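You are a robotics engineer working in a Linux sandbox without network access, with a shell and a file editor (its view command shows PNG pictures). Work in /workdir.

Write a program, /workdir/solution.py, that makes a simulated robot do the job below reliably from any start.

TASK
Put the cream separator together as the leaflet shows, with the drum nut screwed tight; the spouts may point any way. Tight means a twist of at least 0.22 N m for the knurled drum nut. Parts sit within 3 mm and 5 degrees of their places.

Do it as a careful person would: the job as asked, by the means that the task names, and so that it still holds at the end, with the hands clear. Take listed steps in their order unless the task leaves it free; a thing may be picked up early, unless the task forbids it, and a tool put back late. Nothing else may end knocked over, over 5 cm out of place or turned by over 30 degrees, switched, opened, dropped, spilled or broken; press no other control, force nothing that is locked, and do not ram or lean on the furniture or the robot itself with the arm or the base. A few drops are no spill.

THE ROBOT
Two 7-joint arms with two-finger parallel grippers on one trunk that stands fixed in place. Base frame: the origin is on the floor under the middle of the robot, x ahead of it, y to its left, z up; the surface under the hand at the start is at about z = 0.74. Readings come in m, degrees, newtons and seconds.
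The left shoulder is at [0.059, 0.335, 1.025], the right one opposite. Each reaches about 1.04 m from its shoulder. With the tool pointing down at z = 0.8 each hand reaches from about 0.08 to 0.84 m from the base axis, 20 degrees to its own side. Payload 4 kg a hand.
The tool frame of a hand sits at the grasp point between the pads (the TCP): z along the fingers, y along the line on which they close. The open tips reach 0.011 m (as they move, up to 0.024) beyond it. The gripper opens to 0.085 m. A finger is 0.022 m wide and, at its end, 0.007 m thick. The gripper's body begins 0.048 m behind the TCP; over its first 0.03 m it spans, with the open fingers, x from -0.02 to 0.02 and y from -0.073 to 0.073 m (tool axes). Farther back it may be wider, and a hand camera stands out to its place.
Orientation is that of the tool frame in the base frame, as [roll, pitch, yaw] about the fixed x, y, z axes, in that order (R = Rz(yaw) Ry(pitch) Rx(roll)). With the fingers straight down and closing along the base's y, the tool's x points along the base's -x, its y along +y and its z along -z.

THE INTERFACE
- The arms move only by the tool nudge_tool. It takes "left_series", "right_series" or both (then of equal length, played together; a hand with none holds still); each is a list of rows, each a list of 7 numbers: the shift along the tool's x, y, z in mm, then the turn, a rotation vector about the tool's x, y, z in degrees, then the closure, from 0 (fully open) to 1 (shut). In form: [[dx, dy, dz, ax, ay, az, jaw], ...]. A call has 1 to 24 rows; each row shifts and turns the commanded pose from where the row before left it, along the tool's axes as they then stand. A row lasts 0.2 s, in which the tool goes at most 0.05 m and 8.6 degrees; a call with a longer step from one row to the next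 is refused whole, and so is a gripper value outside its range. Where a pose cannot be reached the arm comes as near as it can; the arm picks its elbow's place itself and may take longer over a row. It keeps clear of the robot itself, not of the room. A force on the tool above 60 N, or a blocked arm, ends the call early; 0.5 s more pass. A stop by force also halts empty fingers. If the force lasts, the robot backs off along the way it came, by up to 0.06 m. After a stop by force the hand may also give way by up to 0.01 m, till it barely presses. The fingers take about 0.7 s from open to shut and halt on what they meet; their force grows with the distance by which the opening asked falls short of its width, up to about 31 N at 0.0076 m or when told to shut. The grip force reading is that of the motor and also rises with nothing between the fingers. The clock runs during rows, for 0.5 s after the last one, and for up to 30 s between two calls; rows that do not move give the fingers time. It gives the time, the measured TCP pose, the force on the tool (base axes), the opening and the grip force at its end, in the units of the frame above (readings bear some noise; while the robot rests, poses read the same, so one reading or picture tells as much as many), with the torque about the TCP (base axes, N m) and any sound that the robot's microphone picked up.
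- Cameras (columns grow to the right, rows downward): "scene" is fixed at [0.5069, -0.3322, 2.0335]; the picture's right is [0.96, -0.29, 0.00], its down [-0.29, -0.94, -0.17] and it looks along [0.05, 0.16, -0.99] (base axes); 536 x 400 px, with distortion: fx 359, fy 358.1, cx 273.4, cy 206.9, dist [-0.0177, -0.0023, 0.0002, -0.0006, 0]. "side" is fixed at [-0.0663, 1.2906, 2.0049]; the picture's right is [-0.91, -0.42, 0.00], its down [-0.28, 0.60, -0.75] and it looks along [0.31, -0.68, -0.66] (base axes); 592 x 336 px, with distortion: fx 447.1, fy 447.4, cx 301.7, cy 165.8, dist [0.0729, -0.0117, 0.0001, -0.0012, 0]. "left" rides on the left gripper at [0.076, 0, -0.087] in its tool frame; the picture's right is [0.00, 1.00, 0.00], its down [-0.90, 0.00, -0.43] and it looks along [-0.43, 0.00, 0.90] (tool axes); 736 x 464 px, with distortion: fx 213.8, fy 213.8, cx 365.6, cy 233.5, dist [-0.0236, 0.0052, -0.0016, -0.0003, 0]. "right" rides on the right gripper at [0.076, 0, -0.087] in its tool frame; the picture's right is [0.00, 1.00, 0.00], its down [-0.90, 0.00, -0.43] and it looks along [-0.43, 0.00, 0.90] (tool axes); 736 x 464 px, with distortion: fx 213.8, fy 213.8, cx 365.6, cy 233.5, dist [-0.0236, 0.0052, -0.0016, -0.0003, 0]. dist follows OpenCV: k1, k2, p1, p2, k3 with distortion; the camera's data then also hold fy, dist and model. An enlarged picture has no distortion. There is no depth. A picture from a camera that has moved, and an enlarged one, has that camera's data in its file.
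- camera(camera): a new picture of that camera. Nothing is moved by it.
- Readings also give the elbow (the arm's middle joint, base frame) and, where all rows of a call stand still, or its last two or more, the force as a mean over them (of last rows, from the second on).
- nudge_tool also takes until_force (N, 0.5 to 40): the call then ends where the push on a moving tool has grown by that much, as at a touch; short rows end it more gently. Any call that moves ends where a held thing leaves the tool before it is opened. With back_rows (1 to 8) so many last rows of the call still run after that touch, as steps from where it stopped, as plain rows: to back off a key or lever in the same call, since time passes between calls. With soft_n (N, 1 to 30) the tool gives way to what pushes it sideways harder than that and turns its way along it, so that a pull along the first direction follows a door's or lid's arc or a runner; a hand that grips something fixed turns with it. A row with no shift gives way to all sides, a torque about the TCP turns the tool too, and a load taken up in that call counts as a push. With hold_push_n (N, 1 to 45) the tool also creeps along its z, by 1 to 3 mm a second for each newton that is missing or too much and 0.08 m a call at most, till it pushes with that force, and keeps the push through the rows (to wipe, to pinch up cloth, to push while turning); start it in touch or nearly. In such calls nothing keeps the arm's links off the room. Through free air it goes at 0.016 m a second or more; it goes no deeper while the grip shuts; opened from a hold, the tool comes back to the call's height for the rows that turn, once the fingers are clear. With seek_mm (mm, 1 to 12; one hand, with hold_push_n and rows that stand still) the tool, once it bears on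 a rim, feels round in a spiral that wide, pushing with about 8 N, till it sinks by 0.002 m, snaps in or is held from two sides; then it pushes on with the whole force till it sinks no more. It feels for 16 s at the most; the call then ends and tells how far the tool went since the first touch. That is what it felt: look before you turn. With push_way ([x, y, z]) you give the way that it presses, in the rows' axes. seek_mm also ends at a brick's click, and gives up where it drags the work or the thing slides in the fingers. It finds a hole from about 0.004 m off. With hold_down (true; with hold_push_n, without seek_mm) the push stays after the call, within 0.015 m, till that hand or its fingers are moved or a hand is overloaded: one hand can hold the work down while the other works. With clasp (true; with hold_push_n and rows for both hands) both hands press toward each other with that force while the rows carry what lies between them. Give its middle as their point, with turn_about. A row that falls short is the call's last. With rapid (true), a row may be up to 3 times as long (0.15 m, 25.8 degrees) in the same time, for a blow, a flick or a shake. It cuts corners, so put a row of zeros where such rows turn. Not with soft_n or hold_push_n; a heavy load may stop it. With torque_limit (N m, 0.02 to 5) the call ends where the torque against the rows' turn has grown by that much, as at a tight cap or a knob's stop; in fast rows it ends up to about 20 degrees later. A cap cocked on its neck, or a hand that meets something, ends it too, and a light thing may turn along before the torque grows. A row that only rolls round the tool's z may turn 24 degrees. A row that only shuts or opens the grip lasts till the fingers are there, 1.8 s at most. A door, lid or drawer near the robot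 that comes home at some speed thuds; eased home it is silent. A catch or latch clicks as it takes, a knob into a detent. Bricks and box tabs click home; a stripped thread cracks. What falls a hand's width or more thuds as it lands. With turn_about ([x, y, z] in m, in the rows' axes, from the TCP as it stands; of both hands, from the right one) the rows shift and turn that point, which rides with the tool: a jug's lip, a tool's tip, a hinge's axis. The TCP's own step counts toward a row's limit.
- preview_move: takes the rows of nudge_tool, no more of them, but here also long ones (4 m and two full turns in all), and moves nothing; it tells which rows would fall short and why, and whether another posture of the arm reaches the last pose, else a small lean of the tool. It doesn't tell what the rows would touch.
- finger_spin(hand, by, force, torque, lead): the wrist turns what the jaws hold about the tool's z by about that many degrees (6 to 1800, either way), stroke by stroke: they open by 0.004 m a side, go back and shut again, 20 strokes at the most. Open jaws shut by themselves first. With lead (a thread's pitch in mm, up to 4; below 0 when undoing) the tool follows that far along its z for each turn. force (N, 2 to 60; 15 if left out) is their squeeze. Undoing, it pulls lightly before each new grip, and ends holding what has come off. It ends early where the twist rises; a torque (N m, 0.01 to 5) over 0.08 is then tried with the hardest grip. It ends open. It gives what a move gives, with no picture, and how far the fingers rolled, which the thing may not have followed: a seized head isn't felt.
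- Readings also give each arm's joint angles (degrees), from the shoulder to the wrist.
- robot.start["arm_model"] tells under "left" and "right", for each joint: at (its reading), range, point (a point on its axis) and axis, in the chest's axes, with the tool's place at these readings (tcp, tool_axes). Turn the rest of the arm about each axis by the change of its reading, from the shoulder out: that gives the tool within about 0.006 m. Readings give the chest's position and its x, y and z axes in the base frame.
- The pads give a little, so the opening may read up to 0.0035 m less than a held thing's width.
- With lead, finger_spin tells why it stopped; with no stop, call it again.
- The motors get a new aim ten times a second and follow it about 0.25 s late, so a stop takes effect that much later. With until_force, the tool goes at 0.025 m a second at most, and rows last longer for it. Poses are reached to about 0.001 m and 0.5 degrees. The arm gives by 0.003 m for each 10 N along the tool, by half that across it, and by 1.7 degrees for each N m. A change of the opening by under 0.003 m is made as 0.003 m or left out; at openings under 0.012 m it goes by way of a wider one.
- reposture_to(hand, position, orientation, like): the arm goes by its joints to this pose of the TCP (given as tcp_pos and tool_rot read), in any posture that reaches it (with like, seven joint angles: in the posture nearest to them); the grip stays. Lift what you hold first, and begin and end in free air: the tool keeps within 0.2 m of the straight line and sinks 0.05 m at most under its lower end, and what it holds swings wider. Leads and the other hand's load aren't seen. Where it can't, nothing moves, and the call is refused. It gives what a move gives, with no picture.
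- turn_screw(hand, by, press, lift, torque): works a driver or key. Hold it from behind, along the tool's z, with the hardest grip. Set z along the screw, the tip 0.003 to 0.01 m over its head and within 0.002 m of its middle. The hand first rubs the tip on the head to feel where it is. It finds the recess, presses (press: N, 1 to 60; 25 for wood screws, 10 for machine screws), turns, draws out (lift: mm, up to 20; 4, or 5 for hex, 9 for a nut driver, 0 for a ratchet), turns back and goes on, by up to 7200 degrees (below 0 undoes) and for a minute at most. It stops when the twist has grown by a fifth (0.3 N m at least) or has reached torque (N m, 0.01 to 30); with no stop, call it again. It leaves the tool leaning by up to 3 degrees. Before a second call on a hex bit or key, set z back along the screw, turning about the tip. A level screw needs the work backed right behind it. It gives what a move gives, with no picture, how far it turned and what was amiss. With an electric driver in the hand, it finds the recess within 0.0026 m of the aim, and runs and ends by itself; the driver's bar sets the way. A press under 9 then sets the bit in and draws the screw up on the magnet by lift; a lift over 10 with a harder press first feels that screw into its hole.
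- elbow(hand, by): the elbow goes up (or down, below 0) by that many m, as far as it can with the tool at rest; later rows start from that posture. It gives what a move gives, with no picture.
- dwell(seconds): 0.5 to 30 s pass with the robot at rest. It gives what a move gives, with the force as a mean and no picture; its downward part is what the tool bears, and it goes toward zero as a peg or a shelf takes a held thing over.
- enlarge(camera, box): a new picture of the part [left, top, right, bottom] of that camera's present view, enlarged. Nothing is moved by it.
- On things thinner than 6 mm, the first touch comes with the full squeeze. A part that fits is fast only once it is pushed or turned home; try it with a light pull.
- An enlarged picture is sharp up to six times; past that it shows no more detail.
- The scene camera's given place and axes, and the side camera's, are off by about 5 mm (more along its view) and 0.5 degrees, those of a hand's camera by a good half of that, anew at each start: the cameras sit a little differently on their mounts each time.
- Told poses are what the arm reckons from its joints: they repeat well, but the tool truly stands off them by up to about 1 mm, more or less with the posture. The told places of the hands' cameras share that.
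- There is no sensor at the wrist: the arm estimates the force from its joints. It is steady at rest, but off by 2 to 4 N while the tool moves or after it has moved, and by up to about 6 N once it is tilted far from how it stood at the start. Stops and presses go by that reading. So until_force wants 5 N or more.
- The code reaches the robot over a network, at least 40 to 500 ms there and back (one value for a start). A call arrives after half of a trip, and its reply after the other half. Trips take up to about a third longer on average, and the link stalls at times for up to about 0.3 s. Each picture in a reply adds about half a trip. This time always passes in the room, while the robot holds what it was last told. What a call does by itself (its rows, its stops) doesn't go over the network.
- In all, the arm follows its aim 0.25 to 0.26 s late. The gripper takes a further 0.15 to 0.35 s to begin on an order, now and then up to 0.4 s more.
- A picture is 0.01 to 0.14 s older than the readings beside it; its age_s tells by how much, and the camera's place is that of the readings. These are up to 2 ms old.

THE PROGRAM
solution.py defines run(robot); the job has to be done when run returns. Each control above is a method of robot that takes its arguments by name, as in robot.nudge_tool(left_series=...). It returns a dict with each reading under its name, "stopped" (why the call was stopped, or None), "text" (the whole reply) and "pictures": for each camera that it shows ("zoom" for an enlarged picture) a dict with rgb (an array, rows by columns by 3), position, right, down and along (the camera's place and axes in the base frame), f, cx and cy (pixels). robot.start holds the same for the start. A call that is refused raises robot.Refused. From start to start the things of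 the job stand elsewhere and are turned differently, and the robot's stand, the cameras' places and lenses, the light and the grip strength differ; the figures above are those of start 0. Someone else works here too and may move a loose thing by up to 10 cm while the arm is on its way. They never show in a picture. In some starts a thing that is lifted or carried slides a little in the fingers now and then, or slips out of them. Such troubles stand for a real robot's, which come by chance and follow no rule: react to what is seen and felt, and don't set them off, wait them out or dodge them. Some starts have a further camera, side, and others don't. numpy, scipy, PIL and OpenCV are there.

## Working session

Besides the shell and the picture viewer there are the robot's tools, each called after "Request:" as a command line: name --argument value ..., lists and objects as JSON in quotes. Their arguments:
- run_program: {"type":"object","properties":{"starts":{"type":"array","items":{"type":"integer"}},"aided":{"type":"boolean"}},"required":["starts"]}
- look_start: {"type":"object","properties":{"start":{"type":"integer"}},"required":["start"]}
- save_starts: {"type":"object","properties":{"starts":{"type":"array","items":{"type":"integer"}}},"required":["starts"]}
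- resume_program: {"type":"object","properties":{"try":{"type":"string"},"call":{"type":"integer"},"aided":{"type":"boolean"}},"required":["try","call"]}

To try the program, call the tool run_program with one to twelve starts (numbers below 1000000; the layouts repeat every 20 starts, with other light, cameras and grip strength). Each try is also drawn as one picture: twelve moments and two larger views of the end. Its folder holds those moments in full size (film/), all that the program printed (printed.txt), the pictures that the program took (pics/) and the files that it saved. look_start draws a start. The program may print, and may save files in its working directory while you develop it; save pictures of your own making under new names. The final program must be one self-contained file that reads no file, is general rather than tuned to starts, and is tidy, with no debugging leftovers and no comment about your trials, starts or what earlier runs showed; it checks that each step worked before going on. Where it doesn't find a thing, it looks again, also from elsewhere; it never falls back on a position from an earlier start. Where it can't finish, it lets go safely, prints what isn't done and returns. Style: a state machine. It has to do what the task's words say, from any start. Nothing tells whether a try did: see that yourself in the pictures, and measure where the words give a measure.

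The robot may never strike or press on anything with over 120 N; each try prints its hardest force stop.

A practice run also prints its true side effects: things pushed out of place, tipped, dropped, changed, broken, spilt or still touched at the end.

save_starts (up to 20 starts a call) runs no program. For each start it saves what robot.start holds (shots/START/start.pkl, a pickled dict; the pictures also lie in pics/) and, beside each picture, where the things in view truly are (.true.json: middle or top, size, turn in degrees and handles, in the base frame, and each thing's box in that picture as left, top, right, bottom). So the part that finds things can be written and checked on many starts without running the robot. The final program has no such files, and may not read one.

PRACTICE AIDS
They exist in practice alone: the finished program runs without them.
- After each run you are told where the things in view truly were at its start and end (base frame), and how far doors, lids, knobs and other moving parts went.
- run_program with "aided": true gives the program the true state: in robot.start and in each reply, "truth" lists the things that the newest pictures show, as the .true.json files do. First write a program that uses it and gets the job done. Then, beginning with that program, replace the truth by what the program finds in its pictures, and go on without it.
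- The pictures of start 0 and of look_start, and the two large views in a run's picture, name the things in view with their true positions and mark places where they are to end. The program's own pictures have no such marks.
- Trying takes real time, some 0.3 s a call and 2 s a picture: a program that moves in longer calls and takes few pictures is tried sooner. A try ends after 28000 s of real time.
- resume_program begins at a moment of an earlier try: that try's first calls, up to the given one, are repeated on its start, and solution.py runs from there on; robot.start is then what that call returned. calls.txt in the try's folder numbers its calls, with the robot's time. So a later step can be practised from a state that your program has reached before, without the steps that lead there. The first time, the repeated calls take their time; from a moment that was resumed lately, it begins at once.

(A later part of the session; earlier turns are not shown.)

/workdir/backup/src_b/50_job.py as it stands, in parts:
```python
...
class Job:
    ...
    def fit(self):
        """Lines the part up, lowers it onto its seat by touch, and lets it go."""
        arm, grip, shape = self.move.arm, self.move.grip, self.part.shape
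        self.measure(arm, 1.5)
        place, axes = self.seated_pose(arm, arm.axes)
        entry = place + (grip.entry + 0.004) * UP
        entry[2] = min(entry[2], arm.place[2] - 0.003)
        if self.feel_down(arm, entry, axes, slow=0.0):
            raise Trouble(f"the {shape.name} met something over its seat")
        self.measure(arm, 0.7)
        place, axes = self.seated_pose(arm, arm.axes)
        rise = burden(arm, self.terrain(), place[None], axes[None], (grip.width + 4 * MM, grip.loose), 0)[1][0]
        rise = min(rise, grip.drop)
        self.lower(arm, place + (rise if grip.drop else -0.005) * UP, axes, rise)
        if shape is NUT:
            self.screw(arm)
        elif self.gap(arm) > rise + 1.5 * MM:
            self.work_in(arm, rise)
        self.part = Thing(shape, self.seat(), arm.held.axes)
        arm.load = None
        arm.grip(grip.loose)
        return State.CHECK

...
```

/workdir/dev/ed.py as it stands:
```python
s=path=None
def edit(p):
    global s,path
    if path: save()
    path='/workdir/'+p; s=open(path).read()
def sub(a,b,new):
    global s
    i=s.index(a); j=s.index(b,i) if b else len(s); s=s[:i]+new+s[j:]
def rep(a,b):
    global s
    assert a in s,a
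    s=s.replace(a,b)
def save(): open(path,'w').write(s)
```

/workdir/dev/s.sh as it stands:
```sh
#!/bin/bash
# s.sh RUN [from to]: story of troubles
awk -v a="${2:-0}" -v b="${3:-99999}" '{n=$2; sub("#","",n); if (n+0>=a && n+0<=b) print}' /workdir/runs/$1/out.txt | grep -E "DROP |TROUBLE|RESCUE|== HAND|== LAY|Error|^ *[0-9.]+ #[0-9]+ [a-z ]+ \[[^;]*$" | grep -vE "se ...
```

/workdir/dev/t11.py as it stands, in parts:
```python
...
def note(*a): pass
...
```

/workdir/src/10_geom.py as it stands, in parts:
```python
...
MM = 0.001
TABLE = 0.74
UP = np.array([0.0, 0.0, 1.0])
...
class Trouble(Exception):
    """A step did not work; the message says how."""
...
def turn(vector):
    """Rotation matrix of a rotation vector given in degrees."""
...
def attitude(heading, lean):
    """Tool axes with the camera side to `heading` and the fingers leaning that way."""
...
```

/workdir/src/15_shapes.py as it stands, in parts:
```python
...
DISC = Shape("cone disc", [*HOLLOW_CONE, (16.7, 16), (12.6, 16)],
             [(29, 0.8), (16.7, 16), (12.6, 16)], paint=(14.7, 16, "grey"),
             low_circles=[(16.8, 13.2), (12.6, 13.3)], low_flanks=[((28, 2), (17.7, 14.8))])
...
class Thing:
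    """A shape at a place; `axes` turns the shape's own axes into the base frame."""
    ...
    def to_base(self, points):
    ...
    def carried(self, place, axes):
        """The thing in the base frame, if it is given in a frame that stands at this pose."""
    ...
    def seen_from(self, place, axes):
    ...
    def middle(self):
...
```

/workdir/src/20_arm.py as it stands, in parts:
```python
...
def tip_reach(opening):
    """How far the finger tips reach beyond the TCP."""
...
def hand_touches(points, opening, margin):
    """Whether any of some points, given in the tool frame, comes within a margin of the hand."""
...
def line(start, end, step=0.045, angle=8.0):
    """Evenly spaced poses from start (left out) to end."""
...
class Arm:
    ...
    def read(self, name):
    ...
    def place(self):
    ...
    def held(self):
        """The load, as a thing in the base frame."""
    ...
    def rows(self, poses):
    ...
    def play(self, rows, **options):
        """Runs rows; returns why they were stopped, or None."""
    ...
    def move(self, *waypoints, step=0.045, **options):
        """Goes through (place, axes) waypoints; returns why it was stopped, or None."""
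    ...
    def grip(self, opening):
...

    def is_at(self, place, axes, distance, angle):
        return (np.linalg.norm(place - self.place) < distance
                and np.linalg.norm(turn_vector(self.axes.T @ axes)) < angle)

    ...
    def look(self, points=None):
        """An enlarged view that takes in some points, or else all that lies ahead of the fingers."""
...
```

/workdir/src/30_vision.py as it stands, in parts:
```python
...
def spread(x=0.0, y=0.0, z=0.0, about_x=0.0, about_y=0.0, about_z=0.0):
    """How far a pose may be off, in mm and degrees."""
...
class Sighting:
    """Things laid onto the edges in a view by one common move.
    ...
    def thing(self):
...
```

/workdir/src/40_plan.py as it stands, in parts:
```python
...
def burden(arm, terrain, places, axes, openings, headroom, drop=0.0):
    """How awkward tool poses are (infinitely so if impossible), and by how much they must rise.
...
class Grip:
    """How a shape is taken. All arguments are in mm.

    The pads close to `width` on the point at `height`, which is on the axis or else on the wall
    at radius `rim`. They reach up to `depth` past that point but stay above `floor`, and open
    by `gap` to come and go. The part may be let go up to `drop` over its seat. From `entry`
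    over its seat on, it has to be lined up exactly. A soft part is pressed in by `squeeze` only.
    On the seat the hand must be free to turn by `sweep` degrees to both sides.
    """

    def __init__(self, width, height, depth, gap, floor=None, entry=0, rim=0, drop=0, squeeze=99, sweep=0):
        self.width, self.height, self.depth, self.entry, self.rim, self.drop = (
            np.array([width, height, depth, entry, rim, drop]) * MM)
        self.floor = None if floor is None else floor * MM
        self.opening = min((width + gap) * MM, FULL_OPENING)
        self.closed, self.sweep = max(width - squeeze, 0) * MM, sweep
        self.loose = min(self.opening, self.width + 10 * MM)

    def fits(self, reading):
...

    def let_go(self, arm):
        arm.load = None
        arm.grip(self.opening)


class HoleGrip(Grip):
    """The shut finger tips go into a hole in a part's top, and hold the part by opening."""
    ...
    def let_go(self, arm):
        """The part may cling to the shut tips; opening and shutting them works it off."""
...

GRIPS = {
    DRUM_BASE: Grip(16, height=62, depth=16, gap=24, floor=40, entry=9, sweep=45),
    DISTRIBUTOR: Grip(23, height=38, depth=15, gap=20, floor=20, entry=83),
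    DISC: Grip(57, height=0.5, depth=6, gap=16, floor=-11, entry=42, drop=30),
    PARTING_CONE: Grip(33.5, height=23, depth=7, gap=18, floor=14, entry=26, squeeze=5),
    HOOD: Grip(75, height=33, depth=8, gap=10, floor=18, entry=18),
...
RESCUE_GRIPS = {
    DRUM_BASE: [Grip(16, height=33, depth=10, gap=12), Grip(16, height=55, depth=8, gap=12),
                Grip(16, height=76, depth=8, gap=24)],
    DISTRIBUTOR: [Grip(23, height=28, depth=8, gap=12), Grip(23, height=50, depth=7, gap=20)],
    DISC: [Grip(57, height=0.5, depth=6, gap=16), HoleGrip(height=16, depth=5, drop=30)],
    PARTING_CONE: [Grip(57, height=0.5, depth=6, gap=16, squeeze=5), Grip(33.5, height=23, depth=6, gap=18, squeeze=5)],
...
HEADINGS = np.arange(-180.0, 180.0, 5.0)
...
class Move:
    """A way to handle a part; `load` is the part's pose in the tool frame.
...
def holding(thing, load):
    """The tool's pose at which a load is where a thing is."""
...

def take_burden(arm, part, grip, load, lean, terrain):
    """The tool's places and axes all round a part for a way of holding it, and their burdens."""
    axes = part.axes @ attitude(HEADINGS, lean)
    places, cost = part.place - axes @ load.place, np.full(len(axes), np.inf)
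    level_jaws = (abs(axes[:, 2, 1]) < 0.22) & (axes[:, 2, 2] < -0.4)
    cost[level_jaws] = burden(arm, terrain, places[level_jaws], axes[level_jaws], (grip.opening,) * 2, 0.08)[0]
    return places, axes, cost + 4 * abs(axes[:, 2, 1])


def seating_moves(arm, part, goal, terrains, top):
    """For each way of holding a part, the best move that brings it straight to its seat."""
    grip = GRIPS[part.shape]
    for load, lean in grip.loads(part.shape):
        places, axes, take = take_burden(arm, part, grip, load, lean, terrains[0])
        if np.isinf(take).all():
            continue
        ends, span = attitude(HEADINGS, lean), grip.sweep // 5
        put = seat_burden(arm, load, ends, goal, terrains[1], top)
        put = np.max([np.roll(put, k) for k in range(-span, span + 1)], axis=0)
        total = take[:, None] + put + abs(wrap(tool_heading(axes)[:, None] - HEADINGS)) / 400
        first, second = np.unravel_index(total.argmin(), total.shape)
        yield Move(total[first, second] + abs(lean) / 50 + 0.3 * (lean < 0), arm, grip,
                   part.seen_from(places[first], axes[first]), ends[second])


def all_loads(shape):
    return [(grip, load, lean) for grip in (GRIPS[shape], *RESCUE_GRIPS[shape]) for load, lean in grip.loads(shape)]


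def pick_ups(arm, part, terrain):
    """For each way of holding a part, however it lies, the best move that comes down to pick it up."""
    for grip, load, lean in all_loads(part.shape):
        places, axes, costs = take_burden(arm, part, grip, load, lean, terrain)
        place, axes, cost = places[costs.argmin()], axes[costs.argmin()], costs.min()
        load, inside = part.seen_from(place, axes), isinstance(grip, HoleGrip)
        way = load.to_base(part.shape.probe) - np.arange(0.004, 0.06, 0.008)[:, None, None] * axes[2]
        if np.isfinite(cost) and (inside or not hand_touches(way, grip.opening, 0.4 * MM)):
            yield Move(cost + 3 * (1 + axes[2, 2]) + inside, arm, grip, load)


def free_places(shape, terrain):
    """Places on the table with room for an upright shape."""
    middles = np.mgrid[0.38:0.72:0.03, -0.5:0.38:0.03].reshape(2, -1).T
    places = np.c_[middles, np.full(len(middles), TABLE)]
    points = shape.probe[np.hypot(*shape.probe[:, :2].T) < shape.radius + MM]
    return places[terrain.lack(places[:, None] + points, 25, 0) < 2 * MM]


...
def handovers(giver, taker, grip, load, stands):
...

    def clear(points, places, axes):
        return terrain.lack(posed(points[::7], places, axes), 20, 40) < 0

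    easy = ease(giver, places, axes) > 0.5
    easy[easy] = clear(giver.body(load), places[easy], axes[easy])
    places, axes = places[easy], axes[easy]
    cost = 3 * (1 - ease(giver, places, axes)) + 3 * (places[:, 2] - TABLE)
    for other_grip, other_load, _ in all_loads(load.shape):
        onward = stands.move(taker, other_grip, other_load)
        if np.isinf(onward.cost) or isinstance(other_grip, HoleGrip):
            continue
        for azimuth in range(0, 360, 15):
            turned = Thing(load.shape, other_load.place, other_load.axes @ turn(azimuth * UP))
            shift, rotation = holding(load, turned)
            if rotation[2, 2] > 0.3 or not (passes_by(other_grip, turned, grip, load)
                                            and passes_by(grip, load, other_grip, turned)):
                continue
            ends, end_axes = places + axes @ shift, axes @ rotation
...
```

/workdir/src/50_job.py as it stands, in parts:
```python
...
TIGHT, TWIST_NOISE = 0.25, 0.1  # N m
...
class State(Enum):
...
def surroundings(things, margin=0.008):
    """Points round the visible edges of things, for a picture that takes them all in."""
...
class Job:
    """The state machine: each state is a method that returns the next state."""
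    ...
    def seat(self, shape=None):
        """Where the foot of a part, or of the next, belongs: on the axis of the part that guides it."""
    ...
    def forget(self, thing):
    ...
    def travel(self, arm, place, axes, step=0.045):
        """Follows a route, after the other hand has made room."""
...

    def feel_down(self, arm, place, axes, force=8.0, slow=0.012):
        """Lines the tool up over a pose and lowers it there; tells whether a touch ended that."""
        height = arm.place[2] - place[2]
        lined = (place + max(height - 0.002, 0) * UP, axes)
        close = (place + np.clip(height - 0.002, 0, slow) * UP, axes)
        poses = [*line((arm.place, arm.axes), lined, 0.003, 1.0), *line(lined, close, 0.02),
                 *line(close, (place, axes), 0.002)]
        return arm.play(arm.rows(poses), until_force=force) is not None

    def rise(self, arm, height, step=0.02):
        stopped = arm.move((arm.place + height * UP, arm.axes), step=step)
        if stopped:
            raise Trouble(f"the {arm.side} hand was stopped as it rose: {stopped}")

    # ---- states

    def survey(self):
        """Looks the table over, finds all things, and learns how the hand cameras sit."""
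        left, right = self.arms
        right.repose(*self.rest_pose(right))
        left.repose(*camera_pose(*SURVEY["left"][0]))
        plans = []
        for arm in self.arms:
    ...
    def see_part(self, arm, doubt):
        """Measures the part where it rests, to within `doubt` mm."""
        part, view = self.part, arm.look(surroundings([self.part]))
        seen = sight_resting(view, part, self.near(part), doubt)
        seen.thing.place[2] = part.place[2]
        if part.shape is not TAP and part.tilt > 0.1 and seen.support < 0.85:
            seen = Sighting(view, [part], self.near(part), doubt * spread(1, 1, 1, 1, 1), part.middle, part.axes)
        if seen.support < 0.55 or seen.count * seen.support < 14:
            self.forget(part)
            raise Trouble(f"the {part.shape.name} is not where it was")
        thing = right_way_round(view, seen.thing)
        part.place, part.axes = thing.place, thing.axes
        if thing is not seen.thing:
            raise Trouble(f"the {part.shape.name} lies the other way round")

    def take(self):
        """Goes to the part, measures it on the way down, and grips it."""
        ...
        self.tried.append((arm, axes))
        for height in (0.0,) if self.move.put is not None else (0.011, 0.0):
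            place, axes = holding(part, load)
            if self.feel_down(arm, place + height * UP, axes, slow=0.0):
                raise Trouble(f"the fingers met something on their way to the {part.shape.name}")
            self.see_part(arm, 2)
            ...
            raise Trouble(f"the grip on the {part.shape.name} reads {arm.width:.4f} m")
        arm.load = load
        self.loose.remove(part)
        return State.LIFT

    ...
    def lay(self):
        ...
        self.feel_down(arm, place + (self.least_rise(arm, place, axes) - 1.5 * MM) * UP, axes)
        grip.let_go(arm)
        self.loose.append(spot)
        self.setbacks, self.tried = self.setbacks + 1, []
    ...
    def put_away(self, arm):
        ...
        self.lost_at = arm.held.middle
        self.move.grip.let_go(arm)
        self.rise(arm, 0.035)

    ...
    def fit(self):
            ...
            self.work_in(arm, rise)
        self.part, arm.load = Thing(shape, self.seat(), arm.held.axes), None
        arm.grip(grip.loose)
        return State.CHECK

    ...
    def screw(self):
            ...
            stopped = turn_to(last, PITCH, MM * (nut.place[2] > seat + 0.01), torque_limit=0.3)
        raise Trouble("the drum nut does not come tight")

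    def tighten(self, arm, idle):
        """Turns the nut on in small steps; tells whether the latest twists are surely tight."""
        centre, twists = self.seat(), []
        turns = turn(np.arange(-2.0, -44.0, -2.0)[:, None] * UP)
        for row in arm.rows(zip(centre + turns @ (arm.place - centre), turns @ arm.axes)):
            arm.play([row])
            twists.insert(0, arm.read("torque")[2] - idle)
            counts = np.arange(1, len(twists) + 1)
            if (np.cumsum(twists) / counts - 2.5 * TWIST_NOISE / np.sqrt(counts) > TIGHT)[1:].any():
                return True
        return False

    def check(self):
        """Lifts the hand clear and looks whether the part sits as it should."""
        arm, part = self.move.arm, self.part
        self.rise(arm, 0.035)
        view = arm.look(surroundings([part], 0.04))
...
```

View /workdir/dev/o.png

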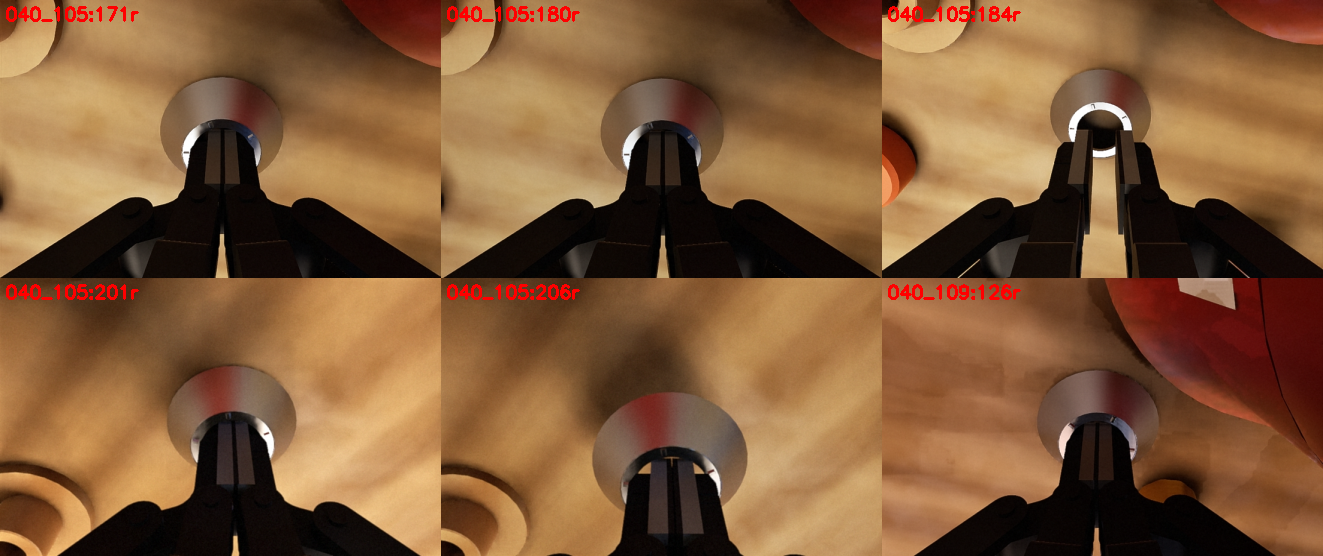

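```bash
cd /workdir; cat dev/x_pinch.py; echo -----; cat dev/x_under.py; ls backup; grep -n -i -B2 -A28 "def cock\|class WallGrip\|def pinch" backup/src_c/*.py | cut -d- -f3- | head -90; ls runs | tr '\n' ' ' | cut -c1-1500
```

```text
def _x(self):
    disc=min((t for t in self.loose if t.shape is DISC),key=lambda t:t.place[2]); disc.place[2]=TABLE
    arm=self.arms[0]; self.part=disc; self.make_room_for(arm)
    base=attitude(-30,0); out=base[:,1]
    self.travel(arm,disc.place+0.06*UP,base); self.see_part(arm,4); self.see_part(arm,2)
    for roll,depth in ((0,5),(0,8),(15,8),(28,10)):
        note("-----",roll,depth)
        axes=base@turn([-roll,0,0]); w=0.021
        assert axes[:,2]@out>=-1e-9
        def pose(d):
            tip=disc.place+0.015*UP+d*MM*axes[:,2]
            return tip+(0.0035+w/2)*axes[:,1]-tip_reach(w)*axes[:,2],axes
        arm.opening=w
        arm.move(pose(-25)); arm.move(pose(-5)); self.see_part(arm,2); arm.move(pose(-4))
        arm.move(pose(depth),step=0.002,until_force=6)
        arm.look(surroundings([disc],0.02))
        arm.grip(0); note("force",arm.read("grasp_force")); arm.look(surroundings([disc],0.02))
        self.rise(arm,0.02,step=0.003); note("force",arm.read("grasp_force"))
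        held=Thing(DISC,disc.place+0.02*UP); v=arm.look(surroundings([disc,held],0.02)); Sighting(v,[held],[],spread(4,4,8,12,12))
        self.rise(arm,-0.018,step=0.003)
        arm.grip(w); arm.move((arm.place-0.04*axes[:,2],axes),step=0.005); self.see_part(arm,5)
    return State.END
Job.choose=_x
-----
def _x(self):
    self.seat=lambda shape=None: self.stack[0].place+0.14*UP
    for shape in (SKIM_SPOUT,CREAM_SPOUT,CHAMBER,BOWL):
      try:
        part=[t for t in self.loose if t.shape is shape][0]; self.part=part; self.move=self.best_move(part); arm=self.move.arm; other=self.arms[arm is self.arms[0]]
        Job.take(self); self.rise(arm,0.02,step=0.004)
        back=holding(part,arm.load)
        best=(-9,)
        for az in range(0,360,10):
          for up in (0,20,40):
            d=unit(np.array([0,arm.outward,np.tan(np.radians(up))]))
            T=Thing(shape,[0.5,0.03*arm.outward,1.08],swing(UP,d)@turn(az*UP)); pl,ax=holding(T,arm.load)
            best=max(best,(min(arm.ease(pl,ax),1)-up/100,pl,ax,T),key=lambda b:b[0])
        self.travel(arm,best[1],best[2]); self.see_load(arm,arm.look(surroundings([arm.held],0.02)),1.5); T=arm.held
        for off in (12,45):
            best=(-9,)
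            for az in range(0,360,15):
              for roll in range(0,360,15):
                ray=T.axes@turn(az*UP)@turn([0,off,0])@UP
                ax=swing(UP,ray)@turn(roll*UP); ax=ax@turn([0,20,0]); pl=T.place-(0.15+shape.radius)*ray-ax@CAMERA_PLACE
                best=max(best,(min(other.ease(pl,ax),1)+ray[2]*-0.2+0.3*ax[2,0],pl,ax),key=lambda b:b[0])
            self.travel(other,best[1],best[2]); v=other.look(surroundings([T],0.008)); Sighting(v,[T],[],spread(2,2,2,1,1,1))
            v.log["seen"][-1]["before"]=[_pack(T)]; note("SHOT",shape.name,v.number)
        self.park(other); self.travel(arm,*back); self.feel_down(arm,back[0]-MM*UP,back[1]); arm.load=None; arm.grip(self.move.grip.opening); self.loose.append(part); self.rise(arm,0.035)
      except Trouble as e:
        note("FAIL",shape.name,e)
        for a in self.arms: a.load=None
    return State.END
Job.choose=_x
src_a
src_b
src_c
src_d
002_start10 003_start10 004_start10 005_start10 006_start10 007_start18 007_start2 008_start20 008_start21 008_start23 008_start24 008_start28 008_start35 009_start10 010_start10 011_start10 012_start10 013_start10 014_start10 015_start10 016_start10 017_start10 018_start10 019_start40 019_start41 019_start42 019_start43 019_start44 019_start45 019_start46 019_start47 019_start48 019_start49 020_start51 020_start52 020_start53 020_start54 020_start55 020_start56 020_start57 020_start58 020_start59 021_start10 022_start10 023_start60 023_start61 023_start62 023_start63 023_start64 023_start65 023_start66 023_start67 023_start68 023_start69 023_start70 023_start71 024_start67 025_start67 026_start67 027_start66 028_start66 029_start60 030_start62 031_start62 032_start67 033_start72 033_start73 033_start74 033_start75 033_start76 033_start77 033_start78 033_start79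 033_start80 033_start81 033_start82 033_start83 034_start84 034_start85 034_start86 034_start87 034_start88 034_start89 034_start90 034_start91 034_start92 034_start93 035_start85 036_start85 037_start85 038_start85 039_start100 039_start101 039_start102 039_start103 039_start94 039_start95 039_start96 039_start97 039_start98 039_start99 040_start104 040_start105 040_start106 040_start107 040_start108 040_start109 040_start110 040_start111 040_start112 040_start113 040_start114 040_start115 
```

```bash
cd /workdir; grep -n -i "cock\|pinch" backup/src_c/*.py backup/src_b/*.py | cut -c1-200; grep -n -A32 "^class Pinch\|^class Wall" backup/src_c/40_plan.py | cut -c1-160; grep -n -A22 "def cock" backup/src_c/*.py | cut -d- -f3- | cut -c1-160; for r in runs/01[0-8]* runs/02[1-9]* runs/03[0-2]*; do f=$r/solution.py; if grep -q "^def _x" $f; then echo "$r: $(grep -A8 '^def _x' $f | sed -n '5,6p' | tr '\n' ' ' | cut -c1-160)"; fi; done
```

```text
backup/src_c/40_plan.py:69:    pinched by a sloping wall tips by `cock` degrees.
backup/src_c/40_plan.py:73:                 sweep=0, cock=0):
backup/src_c/40_plan.py:78:        self.closed, self.sweep, self.cock = max(width - squeeze, 0) * MM, sweep, cock
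backup/src_c/40_plan.py:104:        rotation = turn([np.sign(-load.place[1]) * self.cock, 0, 0])
backup/src_c/40_plan.py:127:    DISC: [Grip(57, height=0.5, depth=6, gap=16), Grip(10, height=16, depth=5, gap=11, rim=14, drop=30, cock=23)],
backup/src_c/40_plan.py:206:        yield Move(cost[best] + 3 * (1 + axes[best, 2, 2]) + bool(grip.cock), arm, grip,
backup/src_c/40_plan.py:267:        for azimuth in range(0, 360, 15) if np.isfinite(onward.cost) and not other_grip.cock else ():
runs/024_start67:     top=lambda w: disc.place+(tip_reach(w))*UP     self.travel(arm,top(0.066)+0.03*UP,axes); self.see_part(arm,4); self.see_part(arm,2) 
runs/025_start67:     top=lambda w: disc.place+(tip_reach(w))*UP     self.travel(arm,top(0.066)+0.03*UP,axes); self.see_part(arm,4); self.see_part(arm,2) 
runs/026_start67:     self.travel(arm,disc.place+0.06*UP,base); self.see_part(arm,4); self.see_part(arm,2)     for roll,depth in ((0,5),(0,8),(15,8),(28,10)): 
runs/027_start66:         Job.take(self); self.rise(arm,0.02,step=0.004)         back=holding(part,arm.load) 
runs/028_start66:         part=[t for t in self.loose if t.shape is shape][0]; self.part=part; self.move=self.best_move(part); arm=self.move.arm; other=self.arms[arm is self.arms
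```

```bash
cd /workdir; for r in 024 025; do sed -n '/^def _x/,/^Job.choose/p' runs/${r}_start67/solution.py; grep -E "\-----|see cone|force" runs/${r}_start67/out.txt | grep -v nudge | sed 's/^ *[0-9.]* //; s/  */ /g' | cut -c1-100 | head -40; done; echo; grep -E "\-----|see cone|force" runs/026_start67/out.txt | grep -v nudge | sed 's/^ *[0-9.]* //; s/  */ /g' | cut -c1-100 | head -40; bash dev/s.sh 034_start85 | head -20
```

```text
def _x(self):
    disc=min((t for t in self.loose if t.shape is DISC),key=lambda t:t.place[2]); disc.place[2]=TABLE
    arm=self.arms[0]; self.part=disc; self.make_room_for(arm)
    arm.opening=0.066; axes=attitude(-30,0)
    top=lambda w: disc.place+(tip_reach(w))*UP
    self.travel(arm,top(0.066)+0.03*UP,axes); self.see_part(arm,4); self.see_part(arm,2)
    for gap,force,close in ((0.062,6,0.0),(0.062,6,0.055),(0.062,10,0.0)):
        arm.grip(0.066)
        self.feel_down(arm,top(0.066)+0.004*UP,axes,slow=0.0); self.see_part(arm,2)
        arm.grip(gap)
        self.feel_down(arm,top(gap)-0.006*UP,axes,force)
        arm.grip(close); note("force",arm.read("grasp_force")); arm.look(surroundings([disc]))
        self.rise(arm,0.012,step=0.002); note("force",arm.read("grasp_force"))
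        held=Thing(DISC,arm.place-tip_reach(0.058)*UP); v=arm.look(surroundings([disc])); Sighting(v,[held],[],spread(2,2,5,3,3))
        if arm.width>0.05:
            self.rise(arm,0.03,step=0.02); self.rise(arm,-0.03,step=0.02); v=arm.look(surroundings([disc])); Sighting(v,[held],[],spread(2,2,5,3,3))
            self.rise(arm,-0.009,step=0.003)
        arm.grip(0.066); self.rise(arm,0.02); self.see_part(arm,3)
    return State.END
Job.choose=_x
#126 see cone disc 1 sup 0.92 n 112 [ 0.19 0.45 -0.56 0. 0. 0. ]
#127 see cone disc 1 sup 0.88 n 107 [ 0.05 -0. -0.56 0. 0. 0. ]
#130 see cone disc 1 sup 0.90 n 104 [-0. 0.16 -0.56 0. 0. 0. ]
#133 force 25.2
#135 force 30.7
#136 see cone disc 1 sup 0.93 n 87 [ -1.24 0.23 -17.82 0.03 0.1 0. ]
#139 see cone disc 1 sup 0.91 n 111 [ 2. -1.69 -0.24 0. 0. 0. ]
#142 see cone disc 1 sup 0.91 n 105 [-0.03 -0. -0.6 0. 0. 0. ]
#145 force 0.5
#147 force 0.0
#148 see cone disc 1 sup 0.87 n 101 [ -0.13 0.2 -11.09 0.1 0.2 0. ]
#151 see cone disc 1 sup 0.87 n 99 [ -0.23 0.22 -11.12 0.01 0.31 0. ]
#155 see cone disc 1 sup 0.93 n 113 [ 0.02 0.13 -0.31 0. 0. 0. ]
#158 see cone disc 1 sup 0.89 n 102 [ 0.23 0.06 -0.46 0. 0. 0. ]
#161 force 28.0
#163 force 29.8
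#164 see cone disc 1 sup 0.94 n 89 [ -1.06 0.41 -18.05 0.1 0.17 0. ]
#167 see cone disc 1 sup 0.89 n 109 [ 0.83 -2.3 -0.42 0. 0. 0. ]
def _x(self):
    disc=min((t for t in self.loose if t.shape is DISC),key=lambda t:t.place[2]); disc.place[2]=TABLE
    arm=self.arms[0]; self.part=disc; self.make_room_for(arm)
    arm.opening=0.066; axes=attitude(-30,0)
    top=lambda w: disc.place+(tip_reach(w))*UP
    self.travel(arm,top(0.066)+0.03*UP,axes); self.see_part(arm,4); self.see_part(arm,2)
    for pre,close in ((3,0.056),(6,0.056),(6,0.0),(12,0.054),(12,0.0),(18,0.0)):
        note("-----",pre,close)
        arm.grip(0.062)
        self.feel_down(arm,top(0.062)+0.004*UP,axes,slow=0.0); self.see_part(arm,2)
        arm.move((top(0.062)+0.002*UP,axes))
        arm.move((arm.place-(0.002+pre*MM)*UP,axes),step=0.003)
        arm.grip(close); note("force",arm.read("grasp_force"))
        self.rise(arm,0.012,step=0.002); note("force",arm.read("grasp_force"))
        held=Thing(DISC,arm.place-tip_reach(0.058)*UP); v=arm.look(surroundings([disc])); Sighting(v,[held],[],spread(2,2,5,3,3))
        if arm.width>0.0565:
            self.rise(arm,0.03,step=0.02); self.rise(arm,-0.03,step=0.02); v=arm.look(surroundings([disc])); Sighting(v,[held],[],spread(2,2,5,3,3))
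            self.rise(arm,-0.009,step=0.003)
        arm.grip(0.066); self.rise(arm,0.02); self.see_part(arm,4)
    return State.END
Job.choose=_x
#126 see cone disc 1 sup 0.93 n 113 [ 0.45 0.56 -0.6 0. 0. 0. ]
#127 see cone disc 1 sup 0.90 n 110 [-0.01 -0.05 -0.46 0. 0. 0. ]
#127 ----- 3 0.056
#130 see cone disc 1 sup 0.89 n 102 [-0.21 0.13 -0.46 0. 0. 0. ]
#133 force 7.2
#134 force 0.1
#135 see cone disc 1 sup 0.92 n 104 [-1.09 0.37 -8.5 0.19 0.2 0. ]
#138 see cone disc 1 sup 0.92 n 112 [-1.15 0.17 -0.57 0. 0. 0. ]
#138 ----- 6 0.056
#141 see cone disc 1 sup 0.90 n 103 [ 0.14 -0.07 -0.66 0. 0. 0. ]
#144 force 2.8
#145 force 0.1
#146 see cone disc 1 sup 0.78 n 91 [ -0.01 -0.29 -12.01 -0.41 -1.32 0. ]
#149 see cone disc 1 sup 0.96 n 117 [-0.32 -0.5 -0.58 0. 0. 0. ]
#149 ----- 6 0.0
#152 see cone disc 1 sup 0.89 n 103 [-0.12 0.01 -0.4 0. 0. 0. ]
#155 force 27.2
#156 force 26.0
#157 see cone disc 1 sup 0.93 n 95 [ -2.11 0.45 -15.64 0.21 0.28 0. ]
#160 see cone disc 1 sup 0.95 n 116 [-2.57 -8.51 -0.37 0. 0. 0. ]
#160 ----- 12 0.054
#163 see cone disc 1 sup 0.92 n 106 [-0.24 0.18 -0.63 0. 0. 0. ]
#166 force 17.9
#167 force 5.6
#168 see cone disc 1 sup 0.94 n 94 [ 0.04 -0.27 -2.71 -0.03 0.26 0. ]
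#171 see cone disc 1 sup 0.92 n 112 [ 0.95 -0.68 -0.53 0. 0. 0. ]
#171 ----- 12 0.0
#174 see cone disc 1 sup 0.89 n 103 [ 0.24 0.09 -0.46 0. 0. 0. ]
#177 force 28.8
#178 force 28.6
#179 see cone disc 1 sup 0.95 n 95 [-0.81 0.01 -9.94 -0.01 0.25 0. ]
#182 see cone disc 1 sup 0.91 n 106 [ -6.38 -14.13 -0.61 0. 0. 0. ]
#182 ----- 18 0.0
#185 see cone disc 1 sup 0.88 n 101 [-0.04 0.16 -0.56 0. 0. 0. ]
#188 force 30.1
#189 force 27.7
#190 see cone disc 1 sup 0.90 n 89 [-1.22 -0.12 -2.12 0.05 0.13 0. ]
#193 see cone disc 1 sup 0.90 n 110 [ 1.69 -1.78 -0.4 0. 0. 0. ]

#126 see cone disc 1 sup 0.94 n 115 [ 0.42 0.53 -0.42 0. 0. 0. ]
#127 see cone disc 1 sup 0.92 n 112 [ 0.02 0.03 -0.44 0. 0. 0. ]
#127 ----- 0 5
#130 see cone disc 1 sup 0.94 n 82 [-0.15 0.08 -0.36 0. 0. 0. ]
#134 force 30.4
#136 force 30.2
#137 see cone disc 1 sup 0.90 n 55 [ 1.27 3.39 4.11 20.14 -10.83 0. ]
#141 see cone disc 1 sup 0.90 n 93 [-1.39 1.41 -0.39 0. 0. 0. ]
#141 ----- 0 8
#144 see cone disc 1 sup 0.94 n 82 [ 0.01 0.06 -0.23 0. 0. 0. ]
#148 force 30.3
#150 force 30.9
#151 see cone disc 1 sup 0.44 n 23 [ -1.2 7.41 -2.08 24.97 -18.14 0. ]
#155 see cone disc 1 sup 0.92 n 94 [-0.44 0.69 -0.41 0. 0. 0. ]
#155 ----- 15 8
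#158 see cone disc 1 sup 0.88 n 80 [-0.15 -0.05 -0.55 0. 0. 0. ]
#162 force 30.9
#164 force 31.3
#165 see cone disc 1 sup 0.82 n 36 [ 0.12 2.72 6.18 22.29 -12.1 0. ]
#169 see cone disc 1 sup 0.93 n 96 [-1.47 -2.3 -0.4 0. 0. 0. ]
#169 ----- 28 10
#172 see cone disc 1 sup 0.82 n 64 [-0.14 0.1 -0.65 0. 0. 0. ]
#176 force 30.8
#178 force 30.5
#179 see cone disc 1 sup 0.98 n 42 [-1.28 -0.94 1.79 10.74 -7.09 0. ]
#183 see cone disc 1 sup 0.95 n 94 [-0.5 0.35 -0.58 0. 0. 0. ]
#27 TROUBLE 1 the drum base is not where it was
#33 drum base [274 -153 740]
#75 DROP distributor 11/18 [600 -244 937]
#82 distributor [534 -262 767] t106
#82 == TAKE 2 distributor at [534 -261 766] tilt 106 left cost 5 lean -46 take 178 w23 h28 RESCUE
#94 == LAY 2 left cost 3 spot [470. -170. 740.] 
#96 TROUBLE 2 the left arm did not get where it was sent: stopped in row 6 (left hand): the held thing left th
#105 distributor [491 -114 741]
#143 DROP cone disc 3/30 [466 65 816]
#150 cone disc [471 106 764] t28
#249 DROP cone disc 17/35 [399 -101 846]
#256 cone disc [346 -77 740]
#256 == TAKE 10 cone disc at [346 -76 740] tilt 0 left cost 1 lean 0 take -55 w10 h16 RESCUE
#265 TROUBLE 2 the left hand was stopped as it rose: stopped in row 4 (left hand): the held thing left the too
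#272 cone disc [340 -84 740]
#272 == TAKE 10 cone disc at [339 -83 740] tilt 0 left cost 1 lean -0 take -60 w10 h16 RESCUE
#280 TROUBLE 3 the left hand was stopped as it rose: stopped in row 4 (left hand): the held thing left the too
#287 cone disc [339 -81 740]
#287 == TAKE 10 cone disc at [339 -80 740] tilt 0 left cost 1 lean 0 take -60 w10 h16 RESCUE
#296 == LAY 10 left cost 0 spot [475 228 763. ] 
```

```bash
cd /workdir; cat > dev/x_roll.py <<'E'
def _x(self):
    disc=min((t for t in self.loose if t.shape is DISC),key=lambda t:t.place[2]); disc.place[2]=TABLE
    arm=self.arms[ARM]; self.part=disc; w=0.017; arm.opening=w
    self.travel(arm,disc.place+0.06*UP,attitude(HEAD,0)); _J["quiet"]=1; self.see_part(arm,4); self.see_part(arm,2)
    for k,(roll,depth) in enumerate(TRIALS):
        head=HEAD-14+7*(k%5); sign=SIGN
        axes=attitude(head,0)@turn([-sign*roll,0,0])
        def pose(d):
            tip=disc.place+0.01465*UP+d*MM*axes[:,2]
            return tip+sign*(0.0035+w/2)*axes[:,1]-tip_reach(w)*axes[:,2],axes
        arm.move(pose(-25)); self.see_part(arm,2); arm.move(pose(-6)); self.see_part(arm,2); arm.move(pose(-5))
        st=arm.move(pose(depth),step=0.002,until_force=7); z=((pose(depth)[0]-arm.place)@axes[:,2])/MM
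        load=disc.seen_from(arm.place,arm.axes); arm.grip(0); ws=[arm.width]
        st2=arm.move((arm.place+0.02*UP,arm.axes),step=0.004); ws.append(arm.width)
        def see():
            h=load.carried(arm.place,arm.axes); v=arm.look(surroundings([disc,h],0.01))
            s=max((Sighting(v,[t],[],spread(2,2,3,8,8),t.middle) for t in (h,disc)),key=merit); return (s.thing.middle[2]-TABLE-0.008)/MM,s.thing.tilt,s.support*10
        out=[see()]; p=arm.place
        arm.move((p+[0,0,0.03],arm.axes),(p+[0.03,0.02,0.03],arm.axes),(p,arm.axes),step=0.03); ws.append(arm.width); out.append(see())
        arm.move((p-0.019*UP,arm.axes),step=0.004); arm.grip(w); arm.move((arm.place-0.025*axes[:,2],axes),step=0.004); out.append(see())
        old=disc.place.copy()
        note("RESULT",head,roll,depth,bool(st),"short %.1f"%z,np.round(np.array(ws)*1e3,1),np.round(out,1).tolist())
        self.see_part(arm,5); note("RESULT moved",(disc.place-old)*1e3)
    return State.END
Job.choose=_x
ARM,HEAD,SIGN=0,-55,1
TRIALS=[(r,d) for r,d in ((28,10),(34,11),(39,12),(28,12),(34,13),(22,9))]*3
E
python3 dev/build.py resume=runs/034_start85:256 extra=dev/x_roll.py; grep -n "#256" runs/034_start85/out.txt | cut -c1-100
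```

```text
resume in CHOOSE 10
2334 lines
377: 518.0 #256 missing [] cpu 7.6
378: 518.0 #256 cone disc [346 -77 740]
379: 518.0 #256 == CHOOSE 10 
380: 518.0 #256 == TAKE 10 cone disc at [346.05 -76.6  740.44] tilt 0 left cost 1.65 lean 0 take -55
```

Request:
resume_program --try "034_start85" --call 256

```text
start 85: the program ran to its end; ended at 813 s after 292 calls; force stops 0; side effects: none; picture: runs/041_start85/film.png
truly, at the start (base frame, m): separator motor base middle [0.65, -0.274, 0.796], turned 88.0 degrees; drum base middle [0.323, -0.083, 0.787], turned -68.0 degrees; brass distributor middle [0.417, -0.194, 0.768], turned 69.0 degrees; cone disc middle [0.301, 0.254, 0.771], turned -98.0 degrees; cone disc middle [0.289, 0.167, 0.771], turned -98.0 degrees; cone disc middle [0.277, 0.079, 0.771], turned -98.0 degrees; cone disc middle [0.388, 0.241, 0.771], turned -98.0 degrees; cone disc middle [0.376, 0.154, 0.771], turned -98.0 degrees; cone disc middle [0.364, 0.067, 0.771], turned -98.0 degrees; cone disc middle [0.476, 0.229, 0.771], turned -98.0 degrees; cone disc middle [0.463, 0.142, 0.771], turned -98.0 degrees; blue parting cone middle [0.451, 0.055, 0.776], turned -98.0 degrees; drum hood middle [0.402, -0.321, 0.774], turned 116.0 degrees; white skim spout middle [0.281, -0.646, 0.756], turned 13.0 degrees; yellow cream spout middle [0.499, -0.472, 0.756], turned 87.0 degrees; float chamber middle [0.516, -0.649, 0.774], turned 16.0 degrees
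truly, at the end (base frame, m): separator motor base middle [0.65, -0.274, 0.796], turned 88.0 degrees; drum base middle [0.65, -0.274, 0.876], turned -92.0 degrees; brass distributor middle [0.65, -0.275, 0.869], turned -117.0 degrees; cone disc middle [0.334, -0.069, 0.749], turned -134.0 degrees; cone disc middle [0.65, -0.275, 0.872], turned -142.0 degrees; cone disc middle [0.651, -0.275, 0.864], turned -109.0 degrees; cone disc middle [0.65, -0.275, 0.875], turned -106.0 degrees; cone disc middle [0.651, -0.275, 0.86], turned -111.0 degrees; cone disc middle [0.65, -0.276, 0.852], turned -105.0 degrees; cone disc middle [0.65, -0.275, 0.868], turned -115.0 degrees; cone disc middle [0.65, -0.275, 0.856], turned -130.0 degrees; blue parting cone middle [0.451, 0.055, 0.776], turned -98.0 degrees; drum hood middle [0.402, -0.321, 0.774], turned 116.0 degrees; white skim spout middle [0.281, -0.646, 0.756], turned 13.0 degrees; yellow cream spout middle [0.499, -0.472, 0.756], turned 87.0 degrees; float chamber middle [0.516, -0.649, 0.774], turned 16.0 degrees
stack 10
```

```bash
cd /workdir; grep -E "RESULT|Error|TROUBLE" runs/041_start85/out.txt | sed 's/.*RESULT//; s/  */ /g' | paste - - | cut -c1-200; tail -5 runs/041_start85/out.txt | cut -c1-200
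```

```text
 -69 28 10 False short -0.6 [8.8 8.5 8.5] [[23.2, 12.3, 8.2], [23.2, 12.4, 8.2], [0.1, 0.3, 9.7]]	 moved [-0.03 1.15 0. ]
 -62 34 11 True short 6.2 [0. 0. 0.] [[0.4, 0.3, 9.4], [0.4, 0.3, 8.9], [-0.1, 0.3, 9.5]]	 moved [0.05 0.5 0. ]
 -55 39 12 True short 7.9 [0. 0. 0.] [[0.4, 0.3, 9.5], [-0.1, 0.3, 9.5], [-0.1, 0.0, 9.6]]	 moved [-2.25 -1.82 0. ]
 -48 28 12 False short -0.4 [8.5 8.5 8.5] [[23.4, 12.6, 8.9], [23.4, 12.6, 8.9], [0.3, 0.2, 9.3]]	 moved [-0.16 0.14 0. ]
 -41 34 13 False short -0.3 [8.8 8.8 8.8] [[22.1, 5.5, 8.4], [22.2, 5.6, 8.6], [-0.2, 0.3, 9.4]]	 moved [-0.82 1.77 0. ]
 -69 22 9 False short -0.3 [8.8 8.5 8.5] [[23.5, 18.1, 8.8], [23.2, 18.2, 8.6], [0.4, 0.6, 9.5]]	 moved [-4.38 -0.53 0. ]
 -62 28 10 False short -0.5 [8.8 8.5 8.5] [[22.5, 12.8, 8.2], [22.6, 12.8, 8.5], [0.1, 0.3, 9.5]]	 moved [-0.39 -0.98 0. ]
 -55 34 11 True short 6.3 [0. 0. 0.] [[-0.1, 0.3, 8.9], [0.5, 0.2, 9.6], [-0.1, 0.2, 9.2]]	 moved [-0.76 0.79 0. ]
 -48 39 12 True short 7.9 [0. 0. 0.] [[0.1, 0.2, 9.6], [0.3, 0.2, 9.6], [-0.1, 0.2, 9.4]]	 moved [1.06 1.23 0. ]
 -41 28 12 False short -0.7 [8.5 8.5 8.5] [[23.6, 12.3, 8.8], [23.0, 12.3, 8.9], [0.1, 0.3, 9.2]]	 moved [-0.61 -1.36 0. ]
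 -69 34 13 False short -0.3 [8.5 8.5 8.5] [[22.1, 6.8, 8.0], [22.0, 6.8, 8.7], [0.2, 0.1, 9.3]]	 moved [0.53 0.13 0. ]
 -62 22 9 False short -0.5 [8.8 8.5 8.5] [[24.8, 17.9, 8.9], [25.6, 17.9, 9.1], [0.3, 0.3, 9.3]]	 moved [0.07 0.54 0. ]
 -55 28 10 False short -0.6 [8.5 8.5 8.5] [[23.9, 12.5, 8.7], [23.9, 12.6, 8.7], [-0.0, 0.2, 9.1]]	 moved [0.16 0.18 0. ]
 -48 34 11 False short 1.1 [8.5 8.5 8.5] [[21.8, 6.8, 8.7], [21.8, 6.9, 8.9], [0.2, 0.2, 9.6]]	 moved [0.19 1.68 0. ]
 -41 39 12 True short 7.7 [0. 0. 0.] [[0.4, 0.3, 9.3], [0.7, 0.3, 9.4], [-0.0, 0.1, 9.4]]	 moved [-1.42 1.17 0. ]
 -69 28 12 False short -0.5 [8. 8. 8.] [[24.0, 13.1, 8.8], [24.0, 13.2, 8.8], [0.2, 0.3, 9.5]]	 moved [-0.74 -0.11 0. ]
 -62 34 13 False short 0.4 [8.8 8.8 8.8] [[22.9, 5.4, 8.0], [22.8, 5.5, 8.0], [0.1, 0.2, 9.4]]	 moved [-0.24 -0.52 0. ]
 -55 22 9 False short -0.2 [8.8 8.5 8.5] [[24.6, 18.1, 8.0], [24.6, 17.8, 8.2], [0.1, 0.4, 9.5]]	 moved [-1.45 0.83 0. ]
 810.7 #545     . nudge_tool l n=1  p=[330.9 -72.7 775.7] f=[2.5 1.4 1.1] tq=[-0.15  0.41  0.01] w=17.3 j=[ 28  50 -23  96  -7  42  16]  
 812.6 #546     . nudge_tool l n=7  p=[337.8 -67.1 797.4] f=[ 1.7  0.3 -0.2] tq=[-0.14  0.41 -0.15] w=17.3 j=[ 27  47 -23  95  -7  44  16]  
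 812.6 #547 RESULT -55 22 9 False short -0.2 [8.8 8.5 8.5] [[24.6, 18.1, 8.0], [24.6, 17.8, 8.2], [0.1, 0.4, 9.5]]
 812.6 #548 RESULT moved [-1.45  0.83  0.  ]
 812.6 #548 cpu 9
```

```bash
cd /workdir; cat > /tmp/e.py <<'E'
exec(open('/workdir/dev/ed.py').read())
edit('src/40_plan.py')
sub('''    def let_go(self, arm):
        arm.load = None
        arm.grip(self.opening)
''','GRIPS = {','''    def way(self, axes):
        """The direction from which the open hand comes, and in which it leaves."""
        return UP

    def settled(self, load):
        """How a load lies once the pads have closed on it."""
        return load


class SlantGrip(Grip):
    """One finger goes aslant into the hole of a disc, and the other comes onto its sloping wall."""
    SLANT, WALL = 25.0, 40.0

    def __init__(self):
        super().__init__(9, height=14.65, depth=10, gap=8, rim=12, drop=30)

    def loads(self, shape):
        for side in (-1, 1):
            axes = attitude(0, 0) @ turn([-side * self.SLANT, 0, 0])
            place = self.height * UP + axes @ [0, side * self.rim, self.depth - tip_reach(self.opening)]
            yield Thing(shape, np.zeros(3)).seen_from(place, axes), 0

    def way(self, axes):
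        return -axes[:, 2]

    def settled(self, load):
        """The wall tips till it lies flat on the pad."""
        pivot = np.array([0.0, 0.0, tip_reach(self.width) - self.depth / 2])
        rotation = turn([np.sign(load.axes[1, 2]) * (self.WALL - self.SLANT), 0, 0])
        return load.carried(pivot - rotation @ pivot, rotation)


''')
rep('''    On the seat the hand must be free to turn by `sweep` degrees to both sides.
    """
''','''    On the seat the hand must be free to turn by `sweep` degrees to both sides.
    """
    SLANT = 0.0  # The angle of the jaws' line to the part's foot.
''')
rep("HoleGrip(height=16, depth=5, drop=30)","SlantGrip()")
sub('def take_burden(','def seating_moves','''def take_burden(arm, part, grip, load, terrain):
    """The tool's places and axes all round a part for a way of holding it, and their burdens."""
    axes = part.axes @ turn(HEADINGS[:, None] * UP) @ load.axes.T
    places, cost = part.place - axes @ load.place, np.full(len(axes), np.inf)
    slope = np.maximum(abs(axes[:, 2, 1]) - np.sin(np.radians(grip.SLANT)), 0)
    usable = (slope < 0.22) & (axes[:, 2, 2] < -0.4)
    cost[usable] = burden(arm, terrain, places[usable], axes[usable], (grip.opening,) * 2, 0.08)[0]
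    return places, axes, cost + 4 * slope


''')
rep("take_burden(arm, part, grip, load, lean, terrains[0])","take_burden(arm, part, grip, load, terrains[0])")
rep('''    return [(grip, load, lean) for grip in (GRIPS[shape], *RESCUE_GRIPS[shape]) for load, lean in grip.loads(shape)]''',
'''    return [(grip, load) for grip in (GRIPS[shape], *RESCUE_GRIPS[shape]) for load, _ in grip.loads(shape)]''')
sub('''    for grip, load, lean in all_loads(part.shape):''','def free_places','''    for grip, load in all_loads(part.shape):
        places, axes, costs = take_burden(arm, part, grip, load, terrain)
        place, axes, cost = places[costs.argmin()], axes[costs.argmin()], costs.min()
        load = part.seen_from(place, axes)
        passing = load.to_base(part.shape.probe) - np.arange(0.004, 0.06, 0.008)[:, None, None] * axes[2]
        if np.isfinite(cost) and (grip.SLANT or not hand_touches(passing, grip.opening, 0.4 * MM)):
            yield Move(cost + 3 * (1 + axes[2, 2]) + bool(grip.SLANT), arm, grip, load)


''')
rep("for other_grip, other_load, _ in all_loads(load.shape):","for other_grip, other_load in all_loads(load.shape):")
rep("isinstance(other_grip, HoleGrip)","other_grip.SLANT")
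edit('src/20_arm.py')
rep('''    def is_at(self''','''    def let_go(self, opening):
        self.load = None
        self.grip(opening)

    def is_at(self''')
edit('src/50_job.py')
sub('    def feel_down(','    # ---- states','''    def feel_down(self, arm, place, axes, force=8.0, slow=0.012, way=UP):
        """Lines the tool up over a pose and lowers it there; tells whether a touch ended that."""
        height = (arm.place[2] - place[2]) / way[2]
        lined = (place + max(height - 0.002, 0) * way, axes)
        close = (place + np.clip(height - 0.002, 0, slow) * way, axes)
        poses = [*line((arm.place, arm.axes), lined, 0.003, 1.0), *line(lined, close, 0.02),
                 *line(close, (place, axes), 0.002)]
        return arm.play(arm.rows(poses), until_force=force) is not None

    def rise(self, arm, height, step=0.02):
        way = UP if arm.load or not self.move else self.move.grip.way(arm.axes)
        stopped = arm.move((arm.place + height * way, arm.axes), step=step)
        if stopped:
            raise Trouble(f"the {arm.side} hand was stopped as it rose: {stopped}")

''')
rep('''        for height in (0.0,) if self.move.put is not None else (0.011, 0.0):
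            place, axes = holding(part, load)
            if self.feel_down(arm, place + height * UP, axes, slow=0.0):
''','''        for height in (0.0,) if self.move.put is not None else (0.015, 0.0):
            place, axes = holding(part, load)
            way = grip.way(axes)
            if self.feel_down(arm, place + height * way, axes, slow=0.015 * (way[2] < 1 > height), way=way):
''')
rep("slow=0.015 * (way[2] < 1 > height), way=way","slow=0.015 if grip.SLANT else 0.0, way=way")
rep("        arm.load = load\n        self.loose.remove(part)","        arm.load = grip.settled(load)\n        self.loose.remove(part)")
rep("        grip.let_go(arm)\n","        arm.let_go(grip.opening)\n")
rep("        self.move.grip.let_go(arm)\n","        arm.let_go(self.move.grip.opening)\n")
rep('''        self.part, arm.load = Thing(shape, self.seat(), arm.held.axes), None
        arm.grip(grip.loose)
''','''        self.part = Thing(shape, self.seat(), arm.held.axes)
        arm.let_go(grip.loose)
''')
rep('''        raise Trouble("the drum nut does not come tight")
''','''        self.loose.append(nut)
        raise Trouble("the drum nut does not come tight")
''')
sub('    def tighten(','    def check(self)','''    def tighten(self, arm, idle):
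        """Turns the nut on in small steps; tells whether it has taken a twist that makes it tight."""
        centre, twists, widths = self.seat(), [], []
        turns = turn(np.arange(-2.0, -44.0, -2.0)[:, None] * UP)
        for row in arm.rows(zip(centre + turns @ (arm.place - centre), turns @ arm.axes)):
            arm.play([row])
            twists.insert(0, arm.read("torque")[2] - idle)
            widths.append(arm.width)
            counts = np.arange(1, len(twists) + 1)
            if (np.cumsum(twists) / counts - 2.5 * TWIST_NOISE / np.sqrt(counts) > TIGHT)[1:].any():
                return True
        # Pads that were prised apart by the knurl have given all the twist that they can.
        prised = (widths - np.minimum.accumulate(widths)).max() > MM
        return prised and np.convolve(twists, np.ones(3) / 3, "valid").max() > TIGHT + TWIST_NOISE / 2

''')
rep('''            self.forget(part)
            raise Trouble(f"the {part.shape.name} is not where it was")''','''            self.forget(part)
            self.dismissed += [part] * (part.tilt > 4)
            raise Trouble(f"the {part.shape.name} is not where it was")''')
rep("            self.dismissed += [part] * (part.tilt > 4)\n","            if part.tilt > 4:\n                self.dismissed.append(part)\n")
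save()
E
python3 /tmp/e.py; grep -n "HoleGrip\|let_go\|all_loads" src/* dev/t31.py dev/hooks.py
cat > /tmp/c.py <<'E'
exec(open('/workdir/dev/env.py').read())
g=SlantGrip()
for load,_ in g.loads(DISC):
    p,a=holding(Thing(DISC,[0,0,0]),load); h=g.settled(load).carried(p,a)
    print(p*1e3,a[:,2],h.middle*1e3,h.axes[:,2],h.tilt)
E
python3 /tmp/c.py
```

```text
src/20_arm.py:183:    def let_go(self, opening):
src/40_plan.py:227:def all_loads(shape):
src/40_plan.py:233:    for grip, load in all_loads(part.shape):
src/40_plan.py:297:    for other_grip, other_load in all_loads(load.shape):
src/50_job.py:444:        arm.let_go(grip.opening)
src/50_job.py:461:        arm.let_go(self.move.grip.opening)
src/50_job.py:526:        arm.let_go(grip.loose)
[ 0.      4.9822 32.36  ] [ 0.      0.4226 -0.9063] [ 0.     -1.4096 11.6095] [0.     0.2588 0.9659] 14.99999999999997
[ 0.     -4.9822 32.36  ] [ 0.     -0.4226 -0.9063] [ 0.      1.4096 11.6095] [ 0.     -0.2588  0.9659] 14.99999999999997
```

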